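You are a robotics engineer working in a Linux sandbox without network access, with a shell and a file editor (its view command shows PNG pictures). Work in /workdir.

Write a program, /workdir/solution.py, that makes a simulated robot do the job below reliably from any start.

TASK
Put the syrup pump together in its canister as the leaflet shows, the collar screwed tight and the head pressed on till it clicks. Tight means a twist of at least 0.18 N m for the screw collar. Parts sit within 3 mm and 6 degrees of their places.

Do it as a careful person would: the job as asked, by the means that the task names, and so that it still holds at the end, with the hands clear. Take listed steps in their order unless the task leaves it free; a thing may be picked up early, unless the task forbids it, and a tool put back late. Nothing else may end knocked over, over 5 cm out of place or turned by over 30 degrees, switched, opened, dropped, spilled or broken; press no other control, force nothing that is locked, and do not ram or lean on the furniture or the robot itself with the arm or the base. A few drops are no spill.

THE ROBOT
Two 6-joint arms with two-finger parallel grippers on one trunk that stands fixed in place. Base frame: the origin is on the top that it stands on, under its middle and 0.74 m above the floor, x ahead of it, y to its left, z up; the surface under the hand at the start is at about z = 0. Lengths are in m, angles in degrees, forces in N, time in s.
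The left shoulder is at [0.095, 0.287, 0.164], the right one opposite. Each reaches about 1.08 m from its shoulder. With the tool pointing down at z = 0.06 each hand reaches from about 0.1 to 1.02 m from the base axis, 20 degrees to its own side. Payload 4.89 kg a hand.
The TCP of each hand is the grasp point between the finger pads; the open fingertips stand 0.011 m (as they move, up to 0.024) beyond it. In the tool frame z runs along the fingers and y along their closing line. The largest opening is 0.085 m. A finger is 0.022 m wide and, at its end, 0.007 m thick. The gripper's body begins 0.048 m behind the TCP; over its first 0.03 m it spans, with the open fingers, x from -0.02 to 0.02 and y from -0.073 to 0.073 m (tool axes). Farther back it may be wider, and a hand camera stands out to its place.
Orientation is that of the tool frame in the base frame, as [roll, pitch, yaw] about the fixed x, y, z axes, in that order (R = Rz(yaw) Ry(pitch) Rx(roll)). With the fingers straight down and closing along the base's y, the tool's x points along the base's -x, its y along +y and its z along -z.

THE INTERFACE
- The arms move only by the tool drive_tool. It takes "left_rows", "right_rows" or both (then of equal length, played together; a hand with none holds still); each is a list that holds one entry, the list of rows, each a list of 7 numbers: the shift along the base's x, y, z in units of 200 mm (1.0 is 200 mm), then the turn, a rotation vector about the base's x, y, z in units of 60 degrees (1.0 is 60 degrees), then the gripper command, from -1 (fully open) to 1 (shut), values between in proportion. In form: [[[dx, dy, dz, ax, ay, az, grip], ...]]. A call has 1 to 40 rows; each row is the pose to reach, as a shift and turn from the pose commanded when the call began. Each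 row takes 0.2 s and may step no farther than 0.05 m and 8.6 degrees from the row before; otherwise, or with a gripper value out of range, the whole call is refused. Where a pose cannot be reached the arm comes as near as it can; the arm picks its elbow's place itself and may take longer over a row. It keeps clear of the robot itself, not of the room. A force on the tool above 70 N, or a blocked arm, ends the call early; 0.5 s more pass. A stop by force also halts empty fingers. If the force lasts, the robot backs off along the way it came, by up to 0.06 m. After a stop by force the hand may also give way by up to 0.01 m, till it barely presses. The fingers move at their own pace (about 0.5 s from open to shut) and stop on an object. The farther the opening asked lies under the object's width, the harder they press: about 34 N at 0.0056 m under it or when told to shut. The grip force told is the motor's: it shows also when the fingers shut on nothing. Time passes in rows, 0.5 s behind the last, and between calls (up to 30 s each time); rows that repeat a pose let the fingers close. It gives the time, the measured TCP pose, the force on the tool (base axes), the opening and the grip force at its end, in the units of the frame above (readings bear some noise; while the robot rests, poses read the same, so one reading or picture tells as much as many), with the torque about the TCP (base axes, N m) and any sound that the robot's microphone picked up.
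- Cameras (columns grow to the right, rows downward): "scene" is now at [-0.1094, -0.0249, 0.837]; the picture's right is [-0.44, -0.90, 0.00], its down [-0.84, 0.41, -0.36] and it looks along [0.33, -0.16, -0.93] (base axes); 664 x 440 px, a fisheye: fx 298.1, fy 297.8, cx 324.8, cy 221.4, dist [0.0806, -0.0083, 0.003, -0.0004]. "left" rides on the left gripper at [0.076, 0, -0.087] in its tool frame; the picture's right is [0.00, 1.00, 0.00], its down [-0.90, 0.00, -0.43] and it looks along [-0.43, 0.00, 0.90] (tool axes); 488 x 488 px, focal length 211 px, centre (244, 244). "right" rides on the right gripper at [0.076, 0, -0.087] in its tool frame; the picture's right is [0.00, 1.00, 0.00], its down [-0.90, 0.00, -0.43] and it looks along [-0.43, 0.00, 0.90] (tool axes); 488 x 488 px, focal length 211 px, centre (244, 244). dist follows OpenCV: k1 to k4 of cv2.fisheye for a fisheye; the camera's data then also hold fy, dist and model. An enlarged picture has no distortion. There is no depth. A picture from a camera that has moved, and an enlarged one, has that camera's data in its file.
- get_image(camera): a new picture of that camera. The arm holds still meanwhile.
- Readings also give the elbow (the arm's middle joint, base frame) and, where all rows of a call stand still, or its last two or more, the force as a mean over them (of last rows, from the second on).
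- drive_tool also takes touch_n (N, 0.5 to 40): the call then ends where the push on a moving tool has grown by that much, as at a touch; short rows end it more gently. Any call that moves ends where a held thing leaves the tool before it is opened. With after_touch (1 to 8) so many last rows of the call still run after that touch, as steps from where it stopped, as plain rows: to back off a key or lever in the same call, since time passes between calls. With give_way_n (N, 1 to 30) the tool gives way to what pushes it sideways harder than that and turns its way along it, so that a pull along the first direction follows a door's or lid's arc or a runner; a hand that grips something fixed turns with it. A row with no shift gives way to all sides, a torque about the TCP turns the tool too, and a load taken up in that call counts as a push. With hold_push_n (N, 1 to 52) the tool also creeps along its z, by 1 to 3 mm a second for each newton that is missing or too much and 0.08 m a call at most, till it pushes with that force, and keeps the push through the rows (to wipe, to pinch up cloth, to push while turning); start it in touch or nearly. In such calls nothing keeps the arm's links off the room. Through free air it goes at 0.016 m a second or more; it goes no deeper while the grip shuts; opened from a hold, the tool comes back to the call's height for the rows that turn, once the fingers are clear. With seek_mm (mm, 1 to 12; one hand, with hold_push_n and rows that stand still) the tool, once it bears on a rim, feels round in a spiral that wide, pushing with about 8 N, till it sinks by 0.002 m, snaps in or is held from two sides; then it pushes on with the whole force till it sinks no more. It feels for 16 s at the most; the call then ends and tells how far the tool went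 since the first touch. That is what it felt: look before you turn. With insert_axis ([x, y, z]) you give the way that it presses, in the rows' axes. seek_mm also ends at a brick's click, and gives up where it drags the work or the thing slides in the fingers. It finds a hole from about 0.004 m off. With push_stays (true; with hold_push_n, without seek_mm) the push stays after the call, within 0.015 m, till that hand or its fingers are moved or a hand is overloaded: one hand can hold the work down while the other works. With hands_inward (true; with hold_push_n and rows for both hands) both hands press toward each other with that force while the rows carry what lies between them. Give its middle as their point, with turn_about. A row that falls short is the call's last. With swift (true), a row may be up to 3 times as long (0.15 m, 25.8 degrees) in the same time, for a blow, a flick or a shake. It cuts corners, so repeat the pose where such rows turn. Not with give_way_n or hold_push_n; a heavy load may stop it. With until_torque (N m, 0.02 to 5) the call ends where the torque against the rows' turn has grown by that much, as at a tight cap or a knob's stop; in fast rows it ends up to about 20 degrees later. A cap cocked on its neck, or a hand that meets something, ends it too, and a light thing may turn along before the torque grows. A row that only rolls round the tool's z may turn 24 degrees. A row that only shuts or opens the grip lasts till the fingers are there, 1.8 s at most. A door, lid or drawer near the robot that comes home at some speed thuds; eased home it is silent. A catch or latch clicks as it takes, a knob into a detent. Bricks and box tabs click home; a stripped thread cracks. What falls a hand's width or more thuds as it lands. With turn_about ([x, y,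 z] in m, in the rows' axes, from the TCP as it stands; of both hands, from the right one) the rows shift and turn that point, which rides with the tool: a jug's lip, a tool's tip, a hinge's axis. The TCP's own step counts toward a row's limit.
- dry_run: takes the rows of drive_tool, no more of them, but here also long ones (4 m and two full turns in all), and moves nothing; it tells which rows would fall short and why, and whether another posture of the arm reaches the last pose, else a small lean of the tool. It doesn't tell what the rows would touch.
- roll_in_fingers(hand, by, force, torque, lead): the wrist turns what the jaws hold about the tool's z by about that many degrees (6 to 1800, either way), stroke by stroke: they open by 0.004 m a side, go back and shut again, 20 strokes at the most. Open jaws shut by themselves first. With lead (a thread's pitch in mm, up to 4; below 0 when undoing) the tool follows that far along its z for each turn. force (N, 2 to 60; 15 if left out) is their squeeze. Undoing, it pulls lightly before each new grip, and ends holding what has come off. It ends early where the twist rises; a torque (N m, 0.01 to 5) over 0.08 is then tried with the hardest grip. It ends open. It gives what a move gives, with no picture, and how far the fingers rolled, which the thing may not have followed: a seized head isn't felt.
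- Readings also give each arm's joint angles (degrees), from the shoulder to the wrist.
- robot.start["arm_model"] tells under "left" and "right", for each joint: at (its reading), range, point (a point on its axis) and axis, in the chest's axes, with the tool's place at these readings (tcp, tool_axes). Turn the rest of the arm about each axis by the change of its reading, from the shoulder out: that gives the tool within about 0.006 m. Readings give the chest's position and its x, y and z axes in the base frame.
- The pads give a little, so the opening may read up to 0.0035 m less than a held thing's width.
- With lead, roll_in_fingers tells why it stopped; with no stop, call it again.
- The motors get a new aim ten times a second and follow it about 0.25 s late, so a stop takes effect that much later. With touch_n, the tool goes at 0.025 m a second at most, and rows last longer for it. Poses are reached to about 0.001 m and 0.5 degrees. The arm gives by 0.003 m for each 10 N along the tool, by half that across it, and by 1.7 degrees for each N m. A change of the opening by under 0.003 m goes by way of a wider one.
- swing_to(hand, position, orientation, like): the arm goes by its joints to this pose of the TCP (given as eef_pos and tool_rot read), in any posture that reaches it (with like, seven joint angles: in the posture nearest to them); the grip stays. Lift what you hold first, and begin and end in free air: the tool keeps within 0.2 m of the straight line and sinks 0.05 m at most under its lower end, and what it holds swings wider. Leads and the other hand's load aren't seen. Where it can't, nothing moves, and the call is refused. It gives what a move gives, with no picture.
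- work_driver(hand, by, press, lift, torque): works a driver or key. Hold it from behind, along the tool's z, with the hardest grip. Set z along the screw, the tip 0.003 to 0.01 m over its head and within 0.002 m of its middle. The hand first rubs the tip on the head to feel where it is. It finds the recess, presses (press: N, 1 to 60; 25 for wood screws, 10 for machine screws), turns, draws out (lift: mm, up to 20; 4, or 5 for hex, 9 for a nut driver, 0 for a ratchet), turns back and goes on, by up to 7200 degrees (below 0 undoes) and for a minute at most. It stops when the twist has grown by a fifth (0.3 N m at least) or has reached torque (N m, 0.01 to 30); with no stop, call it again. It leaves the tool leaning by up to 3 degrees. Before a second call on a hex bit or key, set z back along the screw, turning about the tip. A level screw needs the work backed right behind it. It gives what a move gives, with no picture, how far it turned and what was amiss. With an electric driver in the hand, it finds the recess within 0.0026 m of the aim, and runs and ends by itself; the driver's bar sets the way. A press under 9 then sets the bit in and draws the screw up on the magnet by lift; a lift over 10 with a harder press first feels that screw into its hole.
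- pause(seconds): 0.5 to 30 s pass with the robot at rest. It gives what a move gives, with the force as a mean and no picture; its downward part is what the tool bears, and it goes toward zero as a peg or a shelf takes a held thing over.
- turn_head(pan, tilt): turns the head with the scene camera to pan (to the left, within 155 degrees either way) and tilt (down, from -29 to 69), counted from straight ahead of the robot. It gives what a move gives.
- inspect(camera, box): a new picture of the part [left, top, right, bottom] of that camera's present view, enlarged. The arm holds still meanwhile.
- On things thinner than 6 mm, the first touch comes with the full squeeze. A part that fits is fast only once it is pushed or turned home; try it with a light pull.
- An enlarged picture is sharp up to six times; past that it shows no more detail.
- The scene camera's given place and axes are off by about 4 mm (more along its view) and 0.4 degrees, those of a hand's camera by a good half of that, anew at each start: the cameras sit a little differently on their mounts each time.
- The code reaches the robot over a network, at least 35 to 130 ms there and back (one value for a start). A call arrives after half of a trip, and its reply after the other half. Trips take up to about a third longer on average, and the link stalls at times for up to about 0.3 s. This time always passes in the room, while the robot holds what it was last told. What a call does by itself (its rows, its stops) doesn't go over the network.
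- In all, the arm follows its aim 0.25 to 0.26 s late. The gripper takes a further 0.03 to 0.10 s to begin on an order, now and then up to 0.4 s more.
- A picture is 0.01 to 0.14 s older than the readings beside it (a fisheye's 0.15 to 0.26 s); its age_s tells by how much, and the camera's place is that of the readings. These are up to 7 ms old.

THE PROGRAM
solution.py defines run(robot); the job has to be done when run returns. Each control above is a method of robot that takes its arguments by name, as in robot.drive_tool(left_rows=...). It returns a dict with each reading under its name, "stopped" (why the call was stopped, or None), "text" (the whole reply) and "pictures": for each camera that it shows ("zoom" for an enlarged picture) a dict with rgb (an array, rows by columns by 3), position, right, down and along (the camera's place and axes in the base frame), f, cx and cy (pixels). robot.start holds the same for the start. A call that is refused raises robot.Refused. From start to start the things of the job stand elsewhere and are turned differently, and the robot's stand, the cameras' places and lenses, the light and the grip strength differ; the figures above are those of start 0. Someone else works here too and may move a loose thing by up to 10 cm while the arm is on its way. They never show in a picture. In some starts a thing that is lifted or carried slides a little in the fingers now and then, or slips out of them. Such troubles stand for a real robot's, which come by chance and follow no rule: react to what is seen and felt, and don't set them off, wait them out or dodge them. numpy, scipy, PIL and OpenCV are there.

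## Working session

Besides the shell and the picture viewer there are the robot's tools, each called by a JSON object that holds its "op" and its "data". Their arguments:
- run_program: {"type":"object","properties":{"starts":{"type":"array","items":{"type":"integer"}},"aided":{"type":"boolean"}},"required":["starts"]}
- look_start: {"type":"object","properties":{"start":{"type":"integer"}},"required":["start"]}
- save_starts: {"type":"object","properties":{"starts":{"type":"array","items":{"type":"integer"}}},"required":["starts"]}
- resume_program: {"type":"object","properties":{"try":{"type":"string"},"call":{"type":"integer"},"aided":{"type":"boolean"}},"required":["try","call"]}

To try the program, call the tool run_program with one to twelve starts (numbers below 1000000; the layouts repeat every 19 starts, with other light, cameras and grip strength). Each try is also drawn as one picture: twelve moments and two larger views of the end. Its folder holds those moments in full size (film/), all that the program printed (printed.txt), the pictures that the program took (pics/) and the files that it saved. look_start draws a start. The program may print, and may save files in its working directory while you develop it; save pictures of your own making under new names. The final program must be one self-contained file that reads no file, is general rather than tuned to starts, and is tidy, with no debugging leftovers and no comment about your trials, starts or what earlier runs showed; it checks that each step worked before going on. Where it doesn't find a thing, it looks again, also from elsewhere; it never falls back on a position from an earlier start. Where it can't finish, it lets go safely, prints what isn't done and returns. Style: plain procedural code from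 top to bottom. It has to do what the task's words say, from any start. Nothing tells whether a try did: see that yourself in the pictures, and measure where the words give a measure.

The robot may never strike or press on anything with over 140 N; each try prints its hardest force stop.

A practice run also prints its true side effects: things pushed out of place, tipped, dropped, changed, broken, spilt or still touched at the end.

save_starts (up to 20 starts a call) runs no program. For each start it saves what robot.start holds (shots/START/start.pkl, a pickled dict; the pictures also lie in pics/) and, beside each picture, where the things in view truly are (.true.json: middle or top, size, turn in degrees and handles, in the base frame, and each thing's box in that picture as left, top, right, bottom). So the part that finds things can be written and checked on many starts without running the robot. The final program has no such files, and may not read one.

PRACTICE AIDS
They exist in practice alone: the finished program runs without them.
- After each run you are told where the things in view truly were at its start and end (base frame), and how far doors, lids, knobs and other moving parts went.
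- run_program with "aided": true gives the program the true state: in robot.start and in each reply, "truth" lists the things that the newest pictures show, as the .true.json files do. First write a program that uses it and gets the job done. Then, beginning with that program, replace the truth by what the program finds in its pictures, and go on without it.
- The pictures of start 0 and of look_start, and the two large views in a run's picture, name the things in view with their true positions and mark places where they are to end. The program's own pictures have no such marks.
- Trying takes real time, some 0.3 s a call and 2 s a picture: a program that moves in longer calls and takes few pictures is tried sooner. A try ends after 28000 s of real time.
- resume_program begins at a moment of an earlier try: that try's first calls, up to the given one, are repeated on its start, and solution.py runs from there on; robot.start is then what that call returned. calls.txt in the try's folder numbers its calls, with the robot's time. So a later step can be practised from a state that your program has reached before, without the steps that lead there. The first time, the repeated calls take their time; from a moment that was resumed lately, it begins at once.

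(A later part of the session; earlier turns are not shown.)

```bash
cd /workdir; cat src/a_base.py src/b_solid.py src/c_shapes.py src/d_arm.py
```

```text
"""Puts the syrup pump together in its canister: barrel, ball, spring, plunger, collar, ring, head."""

from functools import lru_cache
from types import SimpleNamespace

import cv2
import numpy as np
from scipy.sparse.csgraph import dijkstra
from scipy.spatial.distance import cdist
from scipy.spatial.transform import Rotation

UP = np.array([0.0, 0.0, 1.0])
SIDE = {"left": 1.0, "right": -1.0}
OTHER = {"left": "right", "right": "left"}
POINT_DOWN = np.diag([-1.0, 1.0, -1.0])


# ---------------------------------------------------------------- poses (4 x 4 matrices)

def unit(v):
    v = np.asarray(v, float)
    return v / np.maximum(np.linalg.norm(v, axis=-1, keepdims=True), 1e-12)


def turn(axis, degrees):
    return Rotation.from_rotvec(unit(axis) * np.radians(degrees)[..., None]).as_matrix()


def pose(rotation=np.eye(3), position=(0, 0, 0)):
    out = np.zeros(np.broadcast_shapes(np.shape(rotation)[:-2], np.shape(position)[:-1]) + (4, 4))
    out[..., :3, :3], out[..., :3, 3], out[..., 3, 3] = rotation, position, 1
    return out


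def shifted(place, shift):
    return pose(position=shift) @ place


def apply(place, points):
    return np.asarray(points) @ place[:3, :3].T + place[:3, 3]


def rotation_between(a, b):
    """The rotation vector, in degrees about the base axes, that turns pose a into pose b."""
    return Rotation.from_matrix(b[..., :3, :3] @ np.swapaxes(a[..., :3, :3], -1, -2)).as_rotvec(degrees=True)


def angle_between(a, b):
    return np.degrees(np.arccos(np.clip((unit(a) * unit(b)).sum(-1), -1, 1)))


def across(axis):
    """Two unit vectors square to the axis and to each other."""
    first = unit(np.cross(axis, UP if abs(axis[2]) < 0.9 else [1.0, 0, 0]))
    return first, np.cross(axis, first)


# ---------------------------------------------------------------- solids
# A rod is a row (end, end, radius, radius, bore); a box is the rows (middle, three axes, half sizes).

def lathe(*rows):
    """Rods along z from rows of (from, to, first radius, last radius, bore radius) in mm."""
    return np.array([[0, 0, a, 0, 0, b, r0, r1, bore] for a, b, r0, r1, bore in rows]) / 1000


def placed_rods(place, rods):
    return np.hstack([apply(place, rods[:, :3]), apply(place, rods[:, 3:6]), rods[:, 6:]])


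def box(middle, half, rotation=np.eye(3)):
    return np.vstack([middle, rotation.T, half])[None]


def placed_boxes(place, boxes):
    return np.concatenate([apply(place, boxes[:, :1]), boxes[:, 1:4] @ place[:3, :3].T, boxes[:, 4:]], axis=1)


def rod_distance(points, rods):
    span = rods[:, 3:6] - rods[:, :3]
    length, axis = np.linalg.norm(span, axis=1), unit(span)
    height = points @ axis.T - (rods[:, :3] * axis).sum(1)
    off = np.sqrt(np.maximum(cdist(points, rods[:, :3], "sqeuclidean") - height ** 2, 0))
    widening = rods[:, 7] - rods[:, 6]
    share = np.clip((height * length + (off - rods[:, 6]) * widening) / (length ** 2 + widening ** 2), 0, 1)
    to_wall = np.hypot(height - share * length, off - rods[:, 6] - share * widening)
    to_end = np.maximum(-height, height - length)
    within = off < rods[:, 6] + np.clip(height / length, 0, 1) * widening
    return np.where(within, np.maximum(to_end, -to_wall), to_wall).min(1, initial=1.0)


def box_distance(points, boxes):
    out = np.ones(len(points))
    for one in boxes:
        over = np.abs((points - one[0]) @ one[1:4].T) - one[4]
        out = np.minimum(out, np.linalg.norm(np.maximum(over, 0), axis=1) + np.minimum(over.max(1), 0))
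    return out


def boxes_hide(points, eye, boxes, grow=0.0):
    """Which points have a box between them and the eye."""
    hidden = np.zeros(len(points), bool)
    for one in boxes:
        start, way = (points - one[0]) @ one[1:4].T, (eye - points) @ one[1:4].T + 1e-12
        ends = np.stack([(-one[4] - grow - start) / way, (one[4] + grow - start) / way])
        hidden |= np.maximum(ends.min(0).max(1), 0) < np.minimum(ends.max(0).min(1), 1)
    return hidden


def rods_hide(points, eye, rods, grow=0.0):
    """Which points have a rod between them and the eye."""
    span = rods[:, 3:6] - rods[:, :3]
    length, axis = np.linalg.norm(span, axis=1), unit(span)
    start, way = points[:, None] - rods[:, :3], (eye - points)[:, None]
    h0, dh = (start * axis).sum(-1), (way * axis).sum(-1) + 1e-12
    ends = np.stack([(-grow - h0) / dh, (length + grow - h0) / dh])
    near, far = np.maximum(ends.min(0), 0), np.minimum(ends.max(0), 1)
    p, dp = start - h0[..., None] * axis, way - dh[..., None] * axis
    slope = (rods[:, 7] - rods[:, 6]) / length
    r, dr = rods[:, 6] + grow + slope * h0, slope * dh
    closest = -((p * dp).sum(-1) - r * dr) / ((dp * dp).sum(-1) - dr * dr + 1e-15)
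    s = np.stack([near, far, np.clip(closest, near, far)])
    off = np.linalg.norm(p + s[..., None] * dp, axis=-1)
    return ((near < far) & (off < r + s * dr).any(0) & (off > rods[:, 8] - grow).any(0)).any(1)


def rod_outline(rods, eye, spacing):
    """Points and tangents of the rims and side lines of rods that show from the eye."""
    points, tangents = [], []
    for rod in rods:
        a, b, (r0, r1, bore) = rod[:3], rod[3:6], rod[6:]
        length, axis = np.linalg.norm(b - a), unit(b - a)
        u, v = across(axis)
        for centre, radius in ((a, r0), (b, r1), (a, bore), (b, bore)):
            angles = np.linspace(0, 2 * np.pi, int(2 * np.pi * radius / spacing), endpoint=False)[:, None]
            points.append(centre + radius * (np.cos(angles) * u + np.sin(angles) * v))
            tangents.append(np.cos(angles) * v - np.sin(angles) * u)
        height = (eye - a) @ axis
        aside = eye - a - height * axis
        cosine = (r0 + (r1 - r0) * height / length) / (np.linalg.norm(aside) + 1e-9)
        for sign in (-1, 1) if abs(cosine) < 1 else ():
            out = cosine * unit(aside) + sign * np.sqrt(1 - cosine ** 2) * np.cross(axis, unit(aside))
            line = b + r1 * out - a - r0 * out
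            count = int(np.linalg.norm(np.cross(line, unit(eye - a))) / spacing + 0.5)
            points.append(a + r0 * out + (np.arange(count)[:, None] + 0.5) / max(count, 1) * line)
            tangents.append(np.tile(unit(line), (count, 1)))
    points, tangents = np.vstack(points), np.vstack(tangents)
    _, first = np.unique(np.round(points, 6), axis=0, return_index=True)
    shown = first[~rods_hide(points[first], eye, rods, -5e-5)]
    return points[shown], tangents[shown]


# ---------------------------------------------------------------- the things of the job
# Each stands on its own origin with z up. The canister's label and the head's spout face along x.

NO_RODS, NO_BOXES = np.zeros((0, 9)), np.zeros((0, 5, 3))
BALL_RADIUS, BOARD_TOP = 0.007, 0.008


def post(x, y, top, radius, bore=0):
    return np.array([[x, y, 1000 * BOARD_TOP, x, y, top, radius, radius, bore]]) / 1000


RODS = {
    "canister": lathe((0, 12, 69.5, 69.5, 0), (12, 112, 55, 55, 0), (112, 126.6, 55, 21.3, 0), (126.6, 143, 21.3, 21.3, 16.65)),
    "barrel": lathe((0, 2, 3.3, 5, 0), (2, 38, 5, 5, 0), (38, 50, 5, 14.5, 0), (50, 115, 14.5, 14.5, 0),
                    (115, 118, 20.5, 20.5, 0), (118, 130, 14.5, 14.5, 12.4)),
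    "ball": lathe((0, 4, 3, 7, 0), (4, 10, 7, 7, 0), (10, 14, 7, 3, 0)),
    "spring": lathe((0, 42, 10, 10, 8)),
    "plunger": lathe((0, 2, 9.4, 11, 0), (2, 14, 11, 11, 0), (14, 74.7, 6, 6, 0), (74.7, 76, 6, 4.6, 0)),
    "collar": lathe((0, 19, 26.7, 26.7, 23.1), (19, 33, 26.7, 19, 6.7)),
    "ring": lathe((0, 14, 13, 13, 7.5)),
    "head": np.vstack([lathe((0, 12, 11, 11, 0), (12, 25, 16, 18, 0), (25, 29, 18, 14.7, 0)),
                       np.array([[15, 0, 20, 68, 0, 18, 4.4, 4.4, 0], [69, 0, 17, 72, 0, 5, 4.4, 4.4, 0]]) / 1000]),
    "tube board": np.vstack([post(60, -50, 83, 19, 15), post(60, 40, 20, 15, 11.6), post(-40, 30, 22, 5.5),
                             post(-40, -60, 22, 9)]),
    "pin board": np.vstack([post(30, -40, 20, 10), post(30, -40, 34, 5)]),
    "leaflet": NO_RODS,
}
PLATE = box([0, 0, BOARD_TOP / 2], [0.12, 0.11, BOARD_TOP / 2])
BOXES = {
    "tube board": PLATE,
    "pin board": np.vstack([PLATE, box([-0.021, -0.04, 0.019], [0.003, 0.01, 0.011])]),
    "leaflet": np.vstack([box([0, 0, 0.133], [0.162, 0.21, 0.003], turn([0, 1, 0], -55)),
                          box([0.03, 0, 0.09], [0.11, 0.21, 0.045], turn([0, 1, 0], -55))]),
}


def height_of(name):
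    return RODS[name][:, [2, 5]].max()


def middle_of(name, place):
    return apply(place, [0, 0, height_of(name) / 2])


def solids(places, but=()):
    """The rods and boxes of the things at these places."""
    names = [name for name in places if name not in but]
    return (np.vstack([MAST] + [placed_rods(places[name], RODS[name]) for name in names]),
            np.vstack([NO_BOXES] + [placed_boxes(places[name], BOXES[name]) for name in names if name in BOXES]))


def load_spheres(name, place):
    spheres = []
    for rod in placed_rods(place, RODS[name]):
        count = int(np.linalg.norm(rod[3:6] - rod[:3]) / 0.012) + 1
        spheres += [[*(rod[:3] + (rod[3:6] - rod[:3]) * (k + 0.5) / count), max(rod[6:8])] for k in range(count)]
    return np.array(spheres)


# ---------------------------------------------------------------- the robot's body

SHOULDER = np.array([0.06, 0.42, 0.164])
UPPER_ARM, FOREARM, WRIST_ASIDE, WRIST_AHEAD, TOOL_LENGTH = 0.425, 0.392, 0.134, 0.1, 0.2421
JOINT_LOW = np.array([-100, -80, 10, -60, 16, -171])
JOINT_HIGH = np.array([100, 100, 161, 265, 164, 171])
MAST = np.array([[-0.02, 0, 0, -0.14, 0, 0.95, 0.06, 0.09, 0], [0, 0, 0, 0, 0, 0.12, 0.058, 0.058, 0]])


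def mirrored(hand, poses):
    """The right arm is the left one's mirror image."""
    flip = np.diag([1, SIDE[hand], 1, 1])
    return flip @ poses @ flip


def arm_chain(hand, joints):
    """Tool poses, and the links as rows of spheres (x, y, z, radius), for rows of six joint angles."""
    joints = np.atleast_2d(joints)
    swing = turn(UP, -joints[:, 0])
    inward = -swing[:, :, 1]
    shoulder = np.tile(SHOULDER, (len(joints), 1))
    elbow = shoulder + UPPER_ARM * (swing @ turn([0, 1, 0], joints[:, 1]))[:, :, 2]
    wrist = elbow + FOREARM * (swing @ turn([0, 1, 0], joints[:, 1] + joints[:, 2]))[:, :, 2]
    pitch = swing @ turn([0, 1, 0], joints[:, 1] + joints[:, 2] - joints[:, 3])
    corner = wrist + WRIST_ASIDE * inward
    centre = corner + WRIST_AHEAD * pitch[:, :, 0]
    rotation = pitch @ turn([1, 0, 0], joints[:, 4] - 90) @ turn(UP, joints[:, 5]) @ POINT_DOWN
    links = [(shoulder - 0.11 * UP, shoulder + 0.02 * UP, 0.068, 4),
             (shoulder + 0.05 * inward, shoulder + 0.16 * inward, 0.066, 4),
             (shoulder + 0.138 * inward, elbow + 0.138 * inward, 0.054, 12),
             (elbow + 0.16 * inward, elbow, 0.064, 5),
             (elbow + 0.007 * inward, wrist + 0.007 * inward, 0.042, 12),
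             (wrist - 0.015 * inward, corner, 0.044, 5),
             (corner - 0.015 * pitch[:, :, 0], centre + 0.01 * pitch[:, :, 0], 0.044, 5),
             (centre - 0.02 * rotation[:, :, 2], centre + 0.08 * rotation[:, :, 2], 0.044, 4)]
    spheres = [np.insert(np.linspace(a, b, count, axis=1) * [1, SIDE[hand], 1], 3, radius, axis=2)
               for a, b, radius, count in links]
    return mirrored(hand, pose(rotation, centre + TOOL_LENGTH * rotation[:, :, 2])), spheres


def joints_for(hand, poses):
    """Joint angles that reach tool poses with the elbow up; NaN where there are none."""
    poses = mirrored(hand, np.reshape(poses, (-1, 4, 4)))
    centre = poses[:, :3, 3] - TOOL_LENGTH * poses[:, :3, 2] - SHOULDER
    aside = WRIST_ASIDE / np.hypot(centre[:, 0], centre[:, 1])
    heading = np.degrees(np.arctan2(centre[:, 1], centre[:, 0]) + np.arcsin(np.minimum(aside, 1)))
    back = turn(UP, -heading)
    centre, rotation = (back @ centre[..., None])[..., 0], back @ poses[:, :3, :3] @ POINT_DOWN
    pitch = np.arctan2(rotation[:, 0, 2], rotation[:, 2, 2])
    lean = -np.arcsin(np.clip(rotation[:, 1, 2], -1, 1))
    roll = np.arctan2(rotation[:, 1, 0], rotation[:, 1, 1])
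    out, high = centre[:, 0] - WRIST_AHEAD * np.cos(pitch), centre[:, 2] + WRIST_AHEAD * np.sin(pitch)
    bend = np.arccos(np.clip((out ** 2 + high ** 2 - UPPER_ARM ** 2 - FOREARM ** 2) / (2 * UPPER_ARM * FOREARM), -1, 1))
    lift = np.arctan2(out, high) - np.arctan2(FOREARM * np.sin(bend), UPPER_ARM + FOREARM * np.cos(bend))
    joints = np.column_stack([-heading, np.degrees([lift, bend, lift + bend - pitch, lean + np.pi / 2, roll]).T])
    joints[(aside > 0.93) | (joints < JOINT_LOW).any(1) | (joints > JOINT_HIGH).any(1)] = np.nan
    return joints


def fingertip(opening):
    """How far the fingertips stand beyond the TCP; they swing forward as they shut."""
    return np.sqrt(0.0575 ** 2 - (opening / 2 - 0.0057) ** 2) - 0.033


def finger_links(opening):
    """Each link of the fingers as (end, end, half width, half thickness) in the tool frame."""
    y, z = opening / 2, fingertip(opening)
    knuckle = (0.056 + 0.08 * opening, -0.063 - 0.28 * opening)
    links = [((y + 0.0037, z - 0.0037), (y + 0.0037, z - 0.036), 0.011, 0.0037),
             ((y + 0.0085, z - 0.0115), (y + 0.0085, z - 0.04), 0.009, 0.0052),
             ((y + 0.0075, z - 0.0445), (y + 0.0255, z - 0.051), 0.014, 0.0065),
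             ((y + 0.0255, z - 0.051), knuckle, 0.014, 0.0065),
             (knuckle, (0.03, -0.0835), 0.014, 0.007),
             ((y + 0.0075, z - 0.0445), (0.0132, -0.0775), 0.0195, 0.0065)]
    return [(np.array([0, side * a[0], a[1]]), np.array([0, side * b[0], b[1]]), wide, thick)
            for side in (-1, 1) for a, b, wide, thick in links]


@lru_cache(maxsize=None)
def hand_spheres(opening):
    spheres = [[0, 0, -0.13, 0.042], [0.083, 0, -0.1, 0.026], [0.055, 0, -0.112, 0.018]]
    for side in (-1, 1):
        spheres += [[0, side * 0.008, -0.098, 0.04], [0, side * 0.012, -0.07, 0.022],
                    [-0.042, side * 0.015, -0.088, 0.02], [-0.042, side * 0.015, -0.108, 0.02]]
    for a, b, wide, thick in finger_links(opening):
        for x in np.linspace(0.7 * thick - wide, wide - 0.7 * thick, int(1.2 * wide / thick) + 1):
            spheres += [[x, *point[1:], thick] for point in np.linspace(a, b, int(np.linalg.norm(b - a) / 0.008) + 2)]
    return np.array(spheres)


def hand_boxes(opening):
    boxes = [box([-0.01, 0, -0.115], [0.048, 0.04, 0.038]), box([0, 0, -0.07], [0.02, 0.035, 0.02]),
             box([0.085, 0, -0.107], [0.018, 0.018, 0.011], turn([0, 1, 0], -25))]
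    for a, b, wide, thick in finger_links(opening):
        axes = np.column_stack([[1, 0, 0], np.cross(unit(b - a), [1, 0, 0]), unit(b - a)])
        boxes.append(box((a + b) / 2, [wide, thick, np.linalg.norm(b - a) / 2 + thick], axes))
    return np.vstack(boxes)


def carried_spheres(poses, spheres):
    centres = spheres[:, :3] @ np.swapaxes(poses[:, :3, :3], 1, 2) + poses[:, None, :3, 3]
    return np.concatenate([centres, np.broadcast_to(spheres[:, 3:], centres.shape[:2] + (1,))], axis=2)


def sphere_gap(a, b):
    return (cdist(a[:, :3], b[:, :3]) - a[:, 3:] - b[:, 3]).min()
```

```bash
cd /workdir; cat src/e_move.py src/f_see.py src/g_fit.py
```

```text
# ---------------------------------------------------------------- moving

FULL_OPENING = 0.085
JOINT_WEIGHT = np.array([1.5, 1.5, 1.2, 0.8, 0.8, 0.5])


def call(cell, control, **arguments):
    reply = getattr(cell.robot, control)(**arguments)
    cell.readings.update(reply)
    return reply


def tool_pose(cell, hand):
    rotation = Rotation.from_euler("xyz", cell.readings[hand + "_tool_rot"], degrees=True).as_matrix()
    return pose(rotation, cell.readings[hand + "_eef_pos"])


def joints_now(cell, hand):
    return np.delete(cell.readings[hand + "_joint angles"], 2)


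def opening_now(cell, hand):
    return round(cell.readings[hand + "_width"], 3)


def hand_and_load(cell, hand):
    spheres = hand_spheres(opening_now(cell, hand))
    return np.vstack([spheres, load_spheres(*cell.held[hand])]) if hand in cell.held else spheres


def body_spheres(hand, joints, at_hand):
    poses, links = arm_chain(hand, joints)
    return np.concatenate(links + [carried_spheres(poses, at_hand)], axis=1)[0]


def room_gap(cell, spheres, but=()):
    """The least gap to the table, the things on it and whatever lies behind the leaflet, for each row of spheres."""
    rods, boxes = solids(cell.places, but)
    points = spheres[..., :3].reshape(-1, 3)
    gaps = np.min([rod_distance(points, rods), box_distance(points, boxes), points[:, 2], cell.far - points[:, 0]], axis=0)
    return (gaps.reshape(spheres.shape[:2]) - spheres[..., 3]).min(1)


def arm_gap(cell, hand, joints, at_hand, other=None):
    """The least gap of the arm's links to the room, and of the arm and its hand to the rest of the robot."""
    if np.isnan(joints).any():
        return -1.0
    poses, links = arm_chain(hand, joints)
    ends = carried_spheres(poses, at_hand)
    gap = room_gap(cell, np.concatenate(links[2:], axis=1)).min()
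    for k, end in enumerate(ends):
        trunk, forearm = np.vstack([link[k] for link in links[:3]]), links[4][k]
        wrist = np.vstack([link[k] for link in links[5:]])
        gap = min(gap, sphere_gap(np.vstack([wrist, end]), trunk), sphere_gap(end, forearm))
        if other is not None:
            gap = min(gap, sphere_gap(np.vstack([trunk, links[3][k], forearm, wrist, end]), other))
    return gap


def other_arm(cell, hand):
    return body_spheres(OTHER[hand], joints_now(cell, OTHER[hand]), hand_and_load(cell, OTHER[hand]))


def free_gap(cell, hand, joints, at_hand, other):
    gap = arm_gap(cell, hand, joints, at_hand, other)
    return gap if gap < 0 else min(gap, room_gap(cell, carried_spheres(arm_chain(hand, joints)[0], at_hand)).min())


def find_route(cell, hand, goal):
    """Joint waypoints to the goal through free air: the shortest way in a small, lazily checked road map."""
    at_hand, other = hand_and_load(cell, hand), other_arm(cell, hand)
    ends = np.array([joints_now(cell, hand), goal])
    random = np.random.default_rng(0)
    raised = [joints_for(hand, shifted(arm_chain(hand, ends)[0], lift * UP)) for lift in (0.05, 0.12, 0.22)]
    between = ends[0] + random.uniform(0, 1, (70, 1)) * (ends[1] - ends[0])
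    between += random.normal([0, -10, -15, -25, 0, 0], [20, 15, 20, 25, 20, 30], between.shape)
    nodes = np.vstack([ends, *raised, np.clip(between, JOINT_LOW, JOINT_HIGH)])
    gaps = np.array([free_gap(cell, hand, node, at_hand, other) for node in nodes])
    keep = (gaps > 0.02) | (np.arange(len(nodes)) < 2)
    nodes, gaps = nodes[keep], gaps[keep]
    cost, checked = cdist(nodes * JOINT_WEIGHT, nodes * JOINT_WEIGHT) + 15, set()
    for _ in range(250):
        lengths, before = dijkstra(cost, indices=1, return_predecessors=True)
        if np.isinf(lengths[0]):
            break
        route = [0]
        while route[-1] != 1:
            route.append(before[route[-1]])
        for a, b in sorted(set(zip(route, route[1:])) - checked):
            steps = np.linspace(nodes[a], nodes[b], int(np.linalg.norm((nodes[b] - nodes[a]) * JOINT_WEIGHT) / 3) + 2)
            same_posture = np.abs(joints_for(hand, arm_chain(hand, steps)[0]) - steps)[1:].max() < 1
            if not same_posture or free_gap(cell, hand, steps, at_hand, other) < min(0.022, gaps[a], gaps[b]) - 0.002:
                cost[a, b] = cost[b, a] = np.inf
                break
            checked.add((a, b))
        else:
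            return nodes[route]
    raise RuntimeError(f"no free way for the {hand} arm")


def drive(cell, hand, poses, **options):
    """One call of drive_tool through these poses; the grip stays as last asked."""
    start, poses = tool_pose(cell, hand), np.reshape(poses, (-1, 4, 4))
    rows = np.column_stack([(poses[:, :3, 3] - start[:3, 3]) / 0.2, rotation_between(start, poses) / 60,
                            np.full(len(poses), 1 - 2 * cell.asked[hand] / FULL_OPENING)])
    return call(cell, "drive_tool", **{hand + "_rows": [rows.tolist()]}, **options)


def set_opening(cell, hand, opening):
    cell.asked[hand] = float(np.clip(opening, 0, FULL_OPENING))
    drive(cell, hand, tool_pose(cell, hand))
    return cell.readings[hand + "_width"]


def eased(count):
    """Shares of a way in about this many steps, with a gentle start and end."""
    steps = np.concatenate([[0.3, 0.7], np.ones(max(int(np.ceil(count)) - 2, 0)), [0.7, 0.3]])
    return np.cumsum(steps) / steps.sum()


def straight_poses(start, goal, shares):
    turns = Rotation.from_rotvec(np.outer(shares, rotation_between(start, goal)), degrees=True).as_matrix()
    return pose(turns @ start[:3, :3], start[:3, 3] + np.outer(shares, goal[:3, 3] - start[:3, 3]))


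def glide(cell, hand, goal, step=0.02, **options):
    start = tool_pose(cell, hand)
    count = max(np.linalg.norm(goal[:3, 3] - start[:3, 3]) / step, np.linalg.norm(rotation_between(start, goal)) / 5)
    return drive(cell, hand, straight_poses(start, goal, eased(min(count, 38))), **options)


def settle(cell, hand, goal, point=(0, 0, 0), within=0.0004):
    """Nudge the tool until this point of its frame is where the goal puts it."""
    for _ in range(6):
        now = tool_pose(cell, hand)
        error = apply(goal, point) - apply(now, point)
        if np.linalg.norm(error * [1, 1, 0.5]) < within:
            break
        drive(cell, hand, shifted(now, 0.8 * error))


def travel(cell, hand, goal):
    """Go to a tool pose by a planned way."""
    joints = joints_for(hand, goal)[0]
    if np.isnan(joints).any():
        raise RuntimeError(f"a pose is out of the {hand} arm's reach")
    route = find_route(cell, hand, joints)
    fine = np.vstack([np.linspace(a, b, 60) for a, b in zip(route, route[1:])])
    poses = arm_chain(hand, fine)[0]
    rows = np.max([np.linalg.norm(np.diff(poses[:, :3, 3], axis=0), axis=1) / 0.035,
                   np.linalg.norm(rotation_between(poses[:-1], poses[1:]), axis=1) / 6,
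                   np.abs(np.diff(fine, axis=0)).max(1) / 8], axis=0)
    rows = np.concatenate([[0], np.cumsum(rows)])
    at = eased(rows[-1]) * rows[-1]
    poses = arm_chain(hand, np.column_stack([np.interp(at, rows, column) for column in fine.T]))[0]
    for part in np.array_split(poses, -(-len(poses) // 24)):
        stopped = drive(cell, hand, part)["stopped"]
        if stopped:
            raise RuntimeError(f"the {hand} arm was stopped on its way: {stopped}")


# ---------------------------------------------------------------- pictures

def camera_pose(picture):
    axes = Rotation.from_matrix(np.column_stack([picture["right"], picture["down"], picture["along"]]))
    return pose(axes.as_matrix(), picture["position"])


def make_view(cell, camera, picture):
    """A picture with its corrected camera pose and what of the robot may stand in it."""
    rods, boxes = [], []
    for hand in SIDE:
        rods += [[*link[0, 0, :3], *link[0, -1], link[0, 0, 3], 0] for link in arm_chain(hand, joints_now(cell, hand))[1]]
        own = hand_boxes(opening_now(cell, hand))
        boxes.append(placed_boxes(tool_pose(cell, hand), np.delete(own, 2, axis=0) if hand == camera else own))
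    rods = np.array(rods)
    caps = unit(rods[:, 3:6] - rods[:, :3]) * rods[:, 6:7] * 0.8
    rods[:, :6] += np.hstack([-caps, caps])
    given = camera_pose(picture)
    return {"camera": camera, "given": given, "eye": given @ cell.mount_error[camera], "f": picture["f"],
            "centre": np.array([picture["cx"], picture["cy"]]) - 0.5, "rgb": picture["rgb"].astype(np.float32),
            "robot": (rods, np.vstack(boxes))}


def eye_pose(cell, hand, tool):
    return tool @ cell.mount[hand] @ cell.mount_error[hand]


def look(cell, hand, point, size):
    """An enlarged picture of that hand's camera, about this wide at the point."""
    lens = cell.robot.start["pictures"][hand]
    local = apply(np.linalg.inv(eye_pose(cell, hand, tool_pose(cell, hand))), point)
    depth, full = max(local[2], 0.02), min(lens["rgb"].shape[:2])
    side = int(np.clip(lens["f"] * size * np.linalg.norm(local) / depth ** 2, full / 6 + 1, full))
    corner = np.clip([lens["cx"], lens["cy"]] + lens["f"] * local[:2] / depth - side / 2, 0, full - side).astype(int)
    reply = call(cell, "inspect", camera=hand, box=[*corner.tolist(), *(corner + side).tolist()])
    return make_view(cell, hand, reply["pictures"]["zoom"])


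def project(view, points):
    local = (np.asarray(points) - view["eye"][:3, 3]) @ view["eye"][:3, :3]
    return view["centre"] + view["f"] * local[..., :2] / np.maximum(local[..., 2:], 1e-6)


def sample(image, pixels):
    flat = np.clip(pixels, -9999, 9999).reshape(len(pixels), -1, 2).astype(np.float32)
    out = cv2.remap(image, flat, None, cv2.INTER_LINEAR, borderMode=cv2.BORDER_REPLICATE)
    return out.reshape(pixels.shape[:-1] + image.shape[2:])


def shows(view, points, others, grow=0.001):
    """Which points lie in the picture with neither the robot nor the other solids before them."""
    pixels, eye = project(view, points), view["eye"][:3, 3]
    shown = ((pixels > 3) & (pixels < np.array(view["rgb"].shape[1::-1]) - 4)).all(-1)
    for (rods, boxes), margin in ((view["robot"], grow), (others, -0.001)):
        shown[shown] = ~(rods_hide(points[shown], eye, rods, margin) | boxes_hide(points[shown], eye, boxes, margin))
    return shown


def pixel_size(view, point):
    return max((point - view["eye"][:3, 3]) @ view["eye"][:3, 2], 0.02) / view["f"]


def vantages(cell, hand, point, distances, leans):
    """Reachable tool poses whose camera looks at the point along the tool's z, nearest first, with their joints."""
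    grid = np.meshgrid(distances, leans, np.arange(0, 360, 20), np.arange(0, 360, 30), indexing="ij")
    distance, lean, bearing, roll = [values.ravel() for values in grid]
    rotation = turn(UP, bearing) @ turn([0, 1, 0], lean) @ turn(UP, roll) @ POINT_DOWN
    poses = pose(rotation, point - distance[:, None] * rotation[:, :, 2] - rotation @ cell.mount[hand][:3, 3])
    joints = joints_for(hand, poses)
    cost = np.linalg.norm((joints - joints_now(cell, hand)) * JOINT_WEIGHT, axis=1)
    cost += 1500 * np.abs(distance - distances[0]) + 3 * np.abs(lean - leans[0])
    order = np.argsort(cost)[:np.isfinite(cost).sum()]
    return poses[order], joints[order]


def go_to_see(cell, hand, points, distances, leans, but=(), suits=None, other=None):
    """Bring a hand's camera to where it has a free sight of the points."""
    points = np.atleast_2d(points)
    rods, boxes = solids(cell.places, but)
    at_hand = hand_and_load(cell, hand)
    other = other_arm(cell, hand) if other is None else np.vstack([other, other_arm(cell, hand)])
    for least in (1.0, 0.7, 0.3):
        for goal, joints in zip(*vantages(cell, hand, points.mean(0), distances, leans)):
            eye = eye_pose(cell, hand, goal)[:3, 3]
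            if suits and not suits(eye):
                continue
            seen = 1 - np.mean(rods_hide(points, eye, rods) | boxes_hide(points, eye, boxes))
            if seen >= least and free_gap(cell, hand, joints, at_hand, other) > 0.025:
                travel(cell, hand, goal)
                return
    raise RuntimeError(f"the {hand} hand finds no place to look from")


# ---------------------------------------------------------------- fitting a thing's outline to pictures

def outline(name, place, eye, spacing):
    """Points and tangents of the edges that a thing shows to the eye."""
    if name == "ball":
        middle = middle_of(name, place)
        return rod_outline(np.array([[*middle, *(middle + 1e-5 * unit(eye - middle)), BALL_RADIUS, 0, 0]]), eye, spacing)
    if name not in BOXES:
        return rod_outline(placed_rods(place, RODS[name]), eye, spacing)
    middle, x, y, z, half = placed_boxes(place, BOXES[name])[0]
    corners = [middle + i * half[0] * x + j * half[1] * y + half[2] * z for i, j in ((1, 1), (-1, 1), (-1, -1), (1, -1))]
    sides = [np.linspace(a, b, int(np.linalg.norm(b - a) / spacing / 2)) for a, b in zip(corners, np.roll(corners, 1, 0))]
    edges = [(side, np.tile(unit(side[-1] - side[0]), (len(side), 1))) for side in sides]
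    if len(RODS[name]):
        edges.append(rod_outline(placed_rods(place, RODS[name]), eye, spacing))
    return np.vstack([edge[0] for edge in edges]), np.vstack([edge[1] for edge in edges])


def edge_image(view, blur):
    """Brightness and hue, weighted so that a change of material counts for more than a shadow."""
    key = ("edges", round(blur, 1))
    if key not in view:
        r, g, b = np.moveaxis(cv2.GaussianBlur(view["rgb"], (0, 0), key[1]), 2, 0)
        bright = (r + g + b) / 3
        view[key] = np.dstack([13 * np.sqrt(bright + 10), 200 * (r - g) / (bright + 40), 200 * (g - b) / (bright + 40)])
    return view[key]


def find_edges(view, points, normals, reach):
    """How far along each normal the picture's edge lies, and how strong it is."""
    offsets = np.linspace(-1.5 * reach, 1.5 * reach, 31)
    image = edge_image(view, max(0.7, 0.08 * reach / pixel_size(view, points.mean(0))))
    colours = sample(image, project(view, points[:, None] + offsets[:, None] * normals[:, None]))
    slope = np.linalg.norm(colours[:, 4:] - colours[:, :-4], axis=-1)
    offsets = offsets[2:-2]
    peaks = (slope[:, 1:-1] >= slope[:, :-2]) & (slope[:, 1:-1] > slope[:, 2:])
    worth = peaks * slope[:, 1:-1] ** 0.7 * np.exp(-0.5 * (offsets[1:-1] / reach) ** 2)
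    rows, best = np.arange(len(points)), worth.argmax(1) + 1
    before, top, after = slope[rows, best - 1], slope[rows, best], slope[rows, best + 1]
    between = np.clip(0.5 * (before - after) / (before - 2 * top + after - 1e-9), -0.5, 0.5)
    return offsets[best] + between * (offsets[1] - offsets[0]), top * peaks.any(1)


def edge_matches(name, place, view, others, reach):
    """Rows of (point, normal, offset, trust, tolerance) for the thing's outline in one view."""
    eye = view["eye"][:3, 3]
    pixel = pixel_size(view, place[:3, 3] if name in BOXES else middle_of(name, place))
    points, tangents = outline(name, place, eye, np.clip(5 * pixel, 0.0008, 0.003))
    shown = shows(view, points, others, 0.001 + 0.3 * reach)
    if shown.sum() < 5:
        return np.zeros((0, 9))
    points, reach = points[shown], max(reach, 4 * pixel)
    normals = unit(np.cross(tangents[shown], points - eye))
    offsets, strength = find_edges(view, points, normals, reach)
    return np.column_stack([points, normals, offsets, np.clip(strength / 12, 0, 1) ** 2, np.full(len(points), reach / 4)])


def solve_robustly(slopes, matches, stiffness, pull):
    """The step that best explains the edge offsets, wrong edges weighed down, held back by springs."""
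    offsets, trust, tolerance = matches[:, 6:].T
    weights = trust / tolerance ** 2 / (1 + (offsets / tolerance / 3) ** 2)
    for _ in range(7):
        normal = slopes.T @ (slopes * weights[:, None]) / 10 + np.diag(stiffness)
        step = np.linalg.solve(normal, slopes.T @ (weights * offsets) / 10 + stiffness * pull)
        weights = trust / tolerance ** 2 / (1 + ((offsets - slopes @ step) / tolerance) ** 2) ** 2
    return step


def moved(place, step, about):
    rotation = Rotation.from_rotvec(step[3:]).as_matrix()
    return pose(rotation, about - rotation @ about + step[:3]) @ place


def agreement(matches):
    """The share of an outline that lies on edges of the pictures."""
    offsets, trust, tolerance = matches[:, 6:].T
    return (np.sqrt(trust) * np.exp(-0.5 * (offsets / tolerance) ** 2)).sum() / (len(matches) + 10)


def fit(name, guess, views, others, reaches, freedom):
    """Move a thing from the guess until its outline meets the pictures' edges; gives its place and the agreement.

    freedom is how far it may well be off: m along the base's axes, then degrees about them."""
    place, stiffness = guess, 1 / np.concatenate([freedom[:3], np.radians(freedom[3:])]) ** 2
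    pivot = np.zeros(3) if name in BOXES else middle_of(name, np.eye(4))
    for reach in reaches:
        matches = np.vstack([edge_matches(name, place, view, others, reach) for view in views])
        about = apply(place, pivot)
        slopes = np.hstack([matches[:, 3:6], np.cross(matches[:, :3] - about, matches[:, 3:6])])
        pull = np.concatenate([apply(guess, pivot) - about, np.radians(rotation_between(place, guess))])
        place = moved(place, solve_robustly(slopes, matches, stiffness, pull), about)
    return place, agreement(np.vstack([edge_matches(name, place, view, others, 0.0012) for view in views]))
```

```bash
cd /workdir; cat src/dev_tools.py src/dev_phys.py /tmp/steps.py tools/fake.py
```

```text
import pickle, time as _time
np.set_printoptions(precision=2, suppress=True, linewidth=170)
DEV = {"views": [], "n": 0}
def dev_draw(view, items):
    im = view["rgb"].astype(np.uint8).copy()
    for name, place in items:
        P, _ = outline(name, place, view["eye"][:3, 3], 3 * pixel_size(view, place[:3, 3]))
        P = P[shows(view, P, (MAST, NO_BOXES))]
        for u in project(view, P):
            im[int(u[1] + .5), int(u[0] + .5)] = (255, 0, 255) if name != "head" else (0, 255, 255)
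    return im
def dev_sheet(ims, cols, fn, size=None):
    if size: ims = [cv2.resize(i, (size, size * i.shape[0] // i.shape[1]), interpolation=cv2.INTER_AREA) for i in ims]
    h = max(i.shape[0] for i in ims); w = max(i.shape[1] for i in ims)
    M = np.zeros((h * ((len(ims) + cols - 1) // cols), w * cols, 3), np.uint8)
    for i, im in enumerate(ims): M[i // cols * h:i // cols * h + im.shape[0], i % cols * w:i % cols * w + im.shape[1]] = im
    cv2.imwrite(fn, M[..., ::-1])
def dev_pack(view):
    v = {k: x for k, x in view.items() if k in ("camera", "given", "eye", "f", "centre", "robot", "tag")}
    v["png"] = cv2.imencode(".png", view["rgb"].astype(np.uint8))[1]
    return v
def dev_unpack(v):
    v = dict(v); v["rgb"] = cv2.imdecode(v.pop("png"), 1).astype(np.float32); return v
def dev_pose(p): return f"pos {p[:3, 3] * 1000} z {np.degrees(p[:3, 2])}"
def along(axis, p):
    u, v = across(unit(axis)); return pose(np.stack([u, v, unit(axis)], 1), p)

def dev_cell(robot):
    cell = SimpleNamespace(robot=robot, readings=dict(robot.start), held={}, asked={h: FULL_OPENING for h in SIDE}, far=0.76)
    cell.mount = {h: np.linalg.inv(tool_pose(cell, h)) @ camera_pose(robot.get_image(camera=h)["pictures"][h]) for h in SIDE}
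    if "left" not in robot.start["pictures"] or "right" not in robot.start["pictures"]:
        robot.start["pictures"] = {h: robot.get_image(camera=h)["pictures"][h] for h in SIDE}
    st = lambda t, r: pose(Rotation.from_rotvec(r, degrees=True).as_matrix(), np.array(t) / 1000)
    cell.mount_error = {"left": st([2.99,1.2,4.17],[-.06,-.05,-.03]), "right": st([-3.93,-2.15,1.04],[-.14,.01,.14])}
    cell.places = {"canister": pose(turn(UP, 105), [.3718, .0495, 0]), "barrel": along([56.45, -8.78, 4.43], [.3098, .1895, .010]),
        "plunger": along([.5, -57, -5], [.4617, .197, .012]), "ring": pose(position=[.4315, -.0703, 0]), "collar": pose(position=[.2475, -.198, .008]),
        "head": pose(turn(UP, 171), [.253, -.110, 0]), "spring": pose(position=[.131, .205, 0]), "ball": pose(position=[.3175, .2602, .02]),
        "tube board": pose(position=[.358, .32, 0]), "pin board": pose(turn(UP, -12), [.308, -.259, 0]), "leaflet": pose(turn(UP, -1), [.592, .103, 0])}
    return cell
LOOSE = [.005, .005, .005, 8, 8, 8]
def keep(tag, v): v["tag"] = tag; DEV["views"].append(dev_pack(v)); return v
def say(cell, hand, what, r=None):
    R = cell.readings
    extra = [l for l in (r["text"].split("\n") if r else []) if not l.startswith(("left", "right", "chest", "head pan", "time"))]
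    print(f"{R['time']:.0f} {what}: pos {np.array(R[hand + '_eef_pos']) * 1000} F {R[hand + '_force']} T {R[hand + '_ft_torque']} w {R[hand + '_width']} gf {R[hand + '_gripper_force']}", extra or "")
def truth(cell, *names):
    r = cell.robot.get_image(camera="scene")
    print("   truth", [(t["name"], t["centre"], t["yaw"], t["tilt"]) for t in r.get("truth", []) if any(n in t["name"] for n in names)])
def grip_in_part(h, depth, width, theta, phi):
    R = turn(UP, phi) @ turn([0, 1, 0], theta) @ POINT_DOWN
    return pose(R, h * UP - (fingertip(width) - depth) * R[..., 2])
def dev_pick(cell, hand, name, h, depth, width, thetas, seat, refit=True, phis=range(0, 360, 10), squeeze=0):
    best = None; op = round(width + 0.012, 3)
    P = cell.places[name]
    if refit:
        go_to_see(cell, hand, middle_of(name, P), [0.2, 0.25, 0.3], [20, 10, 30], but=[name]); v1 = keep(name, look(cell, hand, middle_of(name, P), height_of(name) * 1.2 + (.13 if name == "head" else .04)))
        e1 = v1["eye"][:3, 3] - P[:3, 3]
        go_to_see(cell, hand, middle_of(name, P), [0.2, 0.25, 0.3], [35, 25, 45, 10], but=[name], suits=lambda e: angle_between(e - P[:3, 3], e1) > 35); v2 = keep(name, look(cell, hand, middle_of(name, P), height_of(name) * 1.2 + (.13 if name == "head" else .04)))
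        Q, a = fit(name, P, [v1, v2], solids(cell.places, [name]), [.003, .002, .001, .001], LOOSE if name != "spring" else [.002, .002, .0003, .1, .1, .1]); print(name, "fit", dev_pose(Q), round(a, 2)); P = cell.places[name] = Q if name != "ball" else pose(position=middle_of(name, Q) - .007 * UP)
    for th in thetas:
        for ph in phis:
            G = grip_in_part(h, depth, width, th, ph); T = P @ G
            if T[2, 2] > -0.5: continue
            way = T @ pose(position=np.outer([0, .02, .04, .06], -UP)); q = joints_for(hand, way)
            if arm_gap(cell, hand, q, hand_spheres(op), other_arm(cell, hand)) < 0.01: continue
            g = room_gap(cell, carried_spheres(way, hand_spheres(op)), [name]).min()
            sc = min(g, 0.006) * 1000 - abs(abs(th) - abs(thetas[0])) / 20 - abs(T[2, 1]) * 10 - np.linalg.norm((q[0] - joints_now(cell, hand)) * JOINT_WEIGHT) / 200
            if best is None or sc > best[0]:
                if dev_yaw(cell, hand, np.linalg.inv(G), seat, op, name) is not None: best = (sc, g, th, ph, T)
    print("pick", name, best[:4]); T = best[4]
    set_opening(cell, hand, op); travel(cell, hand, T @ pose(position=-0.06 * UP)); glide(cell, hand, T @ pose(position=-0.025 * UP)); settle(cell, hand, T @ pose(position=-0.025 * UP))
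    say(cell, hand, "down", glide(cell, hand, T, touch_n=6)); settle(cell, hand, T)
    set_opening(cell, hand, squeeze); say(cell, hand, "shut")
    cell.held[hand] = (name, np.linalg.inv(tool_pose(cell, hand)) @ cell.places.pop(name))
    say(cell, hand, "lift", glide(cell, hand, shifted(T, 0.07 * UP)))
def dev_yaw(cell, hand, inhand, seat, op, name):
    best = None
    for yaw in range(0, 360, 10) if name != "head" else [0]:
        T = cell.places["canister"] @ pose(turn(UP, yaw), seat * UP) @ np.linalg.inv(inhand)
        way = pose(position=np.outer([0, .05, .1], UP)) @ T; q = joints_for(hand, way)
        g = arm_gap(cell, hand, q, hand_spheres(op))
        if g < 0.01: continue
        g = min(g, room_gap(cell, carried_spheres(way, hand_spheres(op)), ["canister", "barrel", "plunger", "collar", "ring"]).min())
        sc = min(g, .04) * 1000 - abs(q[0, 4] - 90) / 10 - abs(q[0, 5]) / 50
        if g > .01 and (best is None or sc > best[0]): best = (sc, yaw)
def dev_hover(cell, hand, seat, top, target, lean=65):
    name, inhand = cell.held[hand]; o = OTHER[hand]; C = cell.places["canister"]
    yaw = dev_yaw(cell, hand, inhand, seat, opening_now(cell, hand), name)
    P = C @ pose(turn(UP, yaw), (top + 0.03) * UP); T = P @ np.linalg.inv(inhand)
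    travel(cell, hand, T)
    sw = np.vstack([body_spheres(hand, joints_for(hand, shifted(T, -d * UP)), hand_spheres(0.07)) for d in (0, top + .03 - seat)])
    pt = apply(C, (top + 0.025) * UP); own = eye_pose(cell, hand, T)[:3, 3]; hb = placed_boxes(T, hand_boxes(opening_now(cell, hand)))
    go_to_see(cell, o, pt, [0.2, 0.24], [lean, lean - 10, lean - 20], but=list(RODS)[:8], other=sw, suits=lambda e: angle_between(e - pt, own - pt) > 50 and abs(unit(e - pt) @ T[:3, 1]) < 0.75)
    P = tool_pose(cell, hand) @ inhand; sz = height_of(name) * 1.2 + (.13 if name == "head" else .04)
    vs = [keep("held " + name, look(cell, h, middle_of(name, P), sz)) for h in (hand, o)]
    Q, a = fit(name, P, vs, solids(cell.places), [.003, .002, .001, .001], LOOSE); print("held", name, dev_pose(P), "->", dev_pose(Q), round(a, 2))
    if name == "ball": Q = pose(P[:3, :3], middle_of(name, Q) - .007 * P[:3, 2])
    if name != "spring": cell.held[hand] = (name, np.linalg.inv(tool_pose(cell, hand)) @ Q)
    ws = [keep("under " + name, look(cell, h, apply(C, (top - .01) * UP), 0.08)) for h in (hand, o)]
    B, a = fit(target, cell.places[target], ws, solids({**cell.places, name: Q}, [target, "ball", "spring"]), [.004, .003, .002, .001, .001], LOOSE); print("target", target, dev_pose(B), round(a, 2))
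    dev_sheet([dev_draw(v, [(name, Q)]) for v in vs] + [dev_draw(v, [(target, B)]) for v in ws], 4, f"hover_{name}.png")
    tip = apply(B, height_of(target) * UP)
    Tn = tool_pose(cell, hand); Pn = Tn @ cell.held[hand][1]
    R = Rotation.align_vectors([UP], [Pn[:3, 2]])[0].as_matrix() @ Pn[:3, :3]
    return (lambda z, xy=tip[:2]: pose(R, [*xy, z]) @ np.linalg.inv(cell.held[hand][1])), tip
def dev_release(cell, hand, seat, extra=0.012):
    name, _ = cell.held.pop(hand); cell.asked[hand] = opening_now(cell, hand) + extra
    say(cell, hand, "open", drive(cell, hand, tool_pose(cell, hand)))
    T = tool_pose(cell, hand); glide(cell, hand, shifted(T @ pose(position=-0.05 * UP), 0.02 * UP))
    cell.places[name] = cell.places["canister"] @ pose(position=seat * UP)
    vs = [keep("after " + name, look(cell, h, apply(cell.places["canister"], 0.16 * UP), 0.1)) for h in SIDE]
    print("   truth", [(t["name"], t["centre"], t["yaw"], t["tilt"]) for t in cell.readings.get("truth", []) if "board" not in t["name"] and "leaf" not in t["name"]])
    dev_sheet([dev_draw(v, []) for v in vs], 2, f"after_{name}.png")
def park(cell, hand): travel(cell, hand, pose(POINT_DOWN, [0.42, 0.45 * SIDE[hand], 0.3]))
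def peek(cell, hand, tag):
    pt = apply(cell.places["canister"], 0.158 * UP); park(cell, OTHER[hand]); go_to_see(cell, hand, pt, [0.15, 0.17], [0], but=list(RODS)[:8])
    dev_sheet([dev_draw(keep("peek " + tag, look(cell, hand, pt, 0.04)), [])], 1, f"peek_{tag}.png")
    print("   truth", [(t["name"], t["centre"], t["yaw"], t["tilt"]) for t in cell.readings.get("truth", [])])
def run(robot):
    if "left_eef_pos" not in robot.start: robot.start.update(robot.pause(seconds=0.5))
    cell = dev_cell(robot)
    try: steps(cell)
    finally: pickle.dump(DEV["views"], open("views.pkl", "wb"))

def built(cell, *names):
    for n in names: cell.places[n] = cell.places["canister"] @ pose(position=dict(barrel=.028, ball=.078, spring=.092, plunger=.134, collar=.128, ring=.161)[n] * UP)
def show_off(cell, hand):
    name, ih = cell.held[hand]; o = OTHER[hand]; ims = []
    for k, (lean, roll, olean) in enumerate([(65, 0, 70), (65, 90, 70), (20, 0, 70), (20, 90, 70), (20, 45, 70)]):
        T = pose(turn([1, 0, 0], lean) @ turn(UP, roll) @ POINT_DOWN, [.3, -.08, .36]); travel(cell, hand, T); P = tool_pose(cell, hand) @ ih; pt = middle_of(name, P)
        if k == 0: go_to_see(cell, o, pt, [.2], [70, 65], suits=lambda e: unit(e - pt)[1] > .85)
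        for h in (o, hand)[:2 if k == 0 else 1]:
            v = keep((name, tool_pose(cell, hand), ih), look(cell, h, apply(P, [.025 * (name == "head"), 0, .015]), .075 + .045 * (name == "head"))); ims.append(dev_draw(v, [(name, P)]))
    dev_sheet(ims, 3, f"show_{name}.png"); park(cell, o)
def steps(cell):
    built(cell, "barrel", "ball", "spring", "plunger", "collar"); h = "right"; cell.asked[h] = 0.067
    set_opening(cell, h, 0)
    for i in range(17):
        r = call(cell, "drive_tool", right_rows=[[[0,0,0,0,0,-(8 if i<2 else 3)/60,1]]])
        ts = [r["right_ft_torque"][2]] + [call(cell, "pause", seconds=.5)["right_ft_torque"][2] for _ in range(3)]
        look(cell, "left", apply(cell.places["canister"], .15 * UP), .1)
        print(cell.readings["right_tool_rot"][2], ts, [(t["yaw"]) for t in cell.readings.get("truth", []) if "collar" in t["name"] or "can" in t["name"]])
    cell.held[h] = ("collar", np.eye(4)); dev_release(cell, h, .1295, .02)
    yaw = [t["yaw"] for t in cell.readings["truth"] if "can" in t["name"]][0]; cell.places["canister"] = pose(turn(UP, yaw - 90), [.3725, .0495, 0])
    park(cell, "left")
    dev_pick(cell, h, "ring", 0.007, 0.004, 0.026, [0], 0.165)
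    at, tip = dev_hover(cell, h, 0.165, 0.210, "plunger")
    glide(cell, h, at(0.215)); settle(cell, h, at(0.215)); r = glide(cell, h, at(0.155), touch_n=4); say(cell, h, f"in {(tool_pose(cell, h) @ cell.held[h][1])[2, 3]:.4f}", r)
    dev_release(cell, h, 0.1625, 0.012); park(cell, "left")
    dev_pick(cell, h, "head", 0.02, 0.008, 0.036, [0], 0.19, phis=[0, 180])
    show_off(cell, h)
    at, tip = dev_hover(cell, h, 0.19, 0.210, "plunger")
    glide(cell, h, at(0.215)); settle(cell, h, at(0.215))
    pickle.dump(cell.held, open("held.pkl", "wb"))
# kinematic stand-in for the robot, to catch coding errors offline
import pickle,sys,numpy as np
from scipy.spatial.transform import Rotation
class Fake:
    class Refused(Exception): pass
    def __init__(s,M,start):
        s.M=M; s.start=pickle.load(open(f'/workdir/shots/{start}/start.pkl','rb')); s.r={k:v for k,v in s.start.items() if k!='pictures'}; s.pics=s.start['pictures']
        s.mount={h:np.linalg.inv(s.T(h))@M['camera_pose'](s.pics[h]) for h in('left','right')}
    def T(s,h): return s.M['pose'](Rotation.from_euler('xyz',s.r[h+'_tool_rot'],degrees=True).as_matrix(),s.r[h+'_eef_pos'])
    def drive_tool(s,**k):
        for h in('left','right'):
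            if h+'_rows' in k:
                R=np.array(k[h+'_rows'][0]); assert len(R)<=40
                d=np.diff(np.vstack([np.zeros(7),R]),axis=0); assert np.linalg.norm(d[:,:3],axis=1).max()*.2<=.05 and np.linalg.norm(d[:,3:6],axis=1).max()*60<=8.6,d
                T=s.T(h); T[:3,3]+=R[-1,:3]*.2; T[:3,:3]=Rotation.from_rotvec(R[-1,3:6]*60,degrees=True).as_matrix()@T[:3,:3]
                s.r[h+'_eef_pos']=T[:3,3].tolist(); s.r[h+'_tool_rot']=Rotation.from_matrix(T[:3,:3]).as_euler('xyz',degrees=True).tolist()
                s.r[h+'_joint angles']=np.insert(s.M['joints_for'](h,T)[0],2,0).tolist(); s.r[h+'_width']=max((1-R[-1,6])/2*.085,.012); s.r['time']+=len(R)*.2+.6
        return dict(s.r,pictures={})
    def pic(s,h):
        E=s.T(h)@s.mount[h]; return dict(s.pics[h],position=E[:3,3],right=E[:3,0],down=E[:3,1],along=E[:3,2],rgb=np.zeros((488,488,3),np.uint8))
    def get_image(s,camera): return dict(stopped=None,text='',pictures={camera:s.pic(camera) if camera!='scene' else s.pics['scene']})
    def inspect(s,camera,box):
        p=s.pic(camera); z=488/(box[2]-box[0]); return dict(stopped=None,text='',pictures=dict(zoom=dict(p,f=p['f']*z,cx=(244-box[0])*z,cy=(244-box[1])*z)))
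    def __getattr__(s,n): return lambda **k: dict(s.r,pictures={})
if __name__=='__main__':
    import os; M={}; exec(compile(open('/workdir/solution.py').read(),'/workdir/solution.py','exec'),M); os.makedirs('/tmp/fk',exist_ok=True); os.chdir('/tmp/fk'); M['run'](Fake(M,int(sys.argv[1])))
```

```bash
cd /workdir; cat runs/010_start0/printed.txt | tail -30; tail -15 runs/010_start0/calls.txt | cut -c1-250; ls runs/010_start0
```

```text
58.5 [0.34, 0.22, 0.19, 0.21] [-165.0, 28.0]
55.5 [0.5, 0.24, 0.18, 0.03] [-165.0, 25.0]
52.6 [0.72, 0.41, 0.42, 0.47] [-165.0, 23.0]
49.8 [0.79, 0.81, 0.64, 0.46] [-166.0, 22.0]
47.3 [1.01, 0.21, 0.49, 0.25] [-167.0, 19.0]
47.4 [0.06, 0.54, 0.29, 0.37] [-168.0, 19.0]
445 open: pos [373.7  48.6 165.5] F [-0.2, -0.1, -0.7] T [-0.02, 0.02, 0.0] w 0.0728 gf 0.1 
   truth [('syrup canister', [0.374, 0.049, 0.072], -168.0, 0), ('pump plunger', [0.374, 0.05, 0.172], 58.0, 0), ('portion ring', [0.431, -0.07, 0.007], 164.0, 0), ('screw collar', [0.374, 0.049, 0.146], 19.0, 0), ('pump head', [0.223, -0.104, 0.015], -99.0, 0)]
Traceback (most recent call last):
  File "solution.py", line 789, in run
    try: steps(cell)
         ~~~~~^^^^^^
  File "solution.py", line 813, in steps
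    dev_pick(cell, h, "ring", 0.007, 0.004, 0.026, [0], 0.165)
    ~~~~~~~~^^^^^^^^^^^^^^^^^^^^^^^^^^^^^^^^^^^^^^^^^^^^^^^^^^
  File "solution.py", line 722, in dev_pick
    go_to_see(cell, hand, middle_of(name, P), [0.2, 0.25, 0.3], [20, 10, 30], but=[name]); v1 = keep(name, look(cell, hand, middle_of(name, P), height_of(name) * 1.2 + (.13 if name == "head" else .04)))
    ~~~~~~~~~^^^^^^^^^^^^^^^^^^^^^^^^^^^^^^^^^^^^^^^^^^^^^^^^^^^^^^^^^^^^^^^^^^^^^^^^^^^^
  File "solution.py", line 568, in go_to_see
    travel(cell, hand, goal)
    ~~~~~~^^^^^^^^^^^^^^^^^^
  File "solution.py", line 465, in travel
    route = find_route(cell, hand, joints)
  File "solution.py", line 416, in find_route
    raise RuntimeError(f"no free way for the {hand} arm")
RuntimeError: no free way for the right arm
307 437.3 s drive_tool
308 438.3 s pause
309 439.4 s pause
310 440.4 s pause
311 440.4 s inspect
312 441.2 s drive_tool
313 442.2 s pause
314 443.3 s pause
315 444.3 s pause
316 444.4 s inspect
317 445.3 s drive_tool
318 447.1 s drive_tool
319 447.1 s inspect
320 447.2 s inspect
321 450.5 s drive_tool
after_collar.png
calls.txt
film
film.png
pics
printed.txt
solution.py
views.pkl
```

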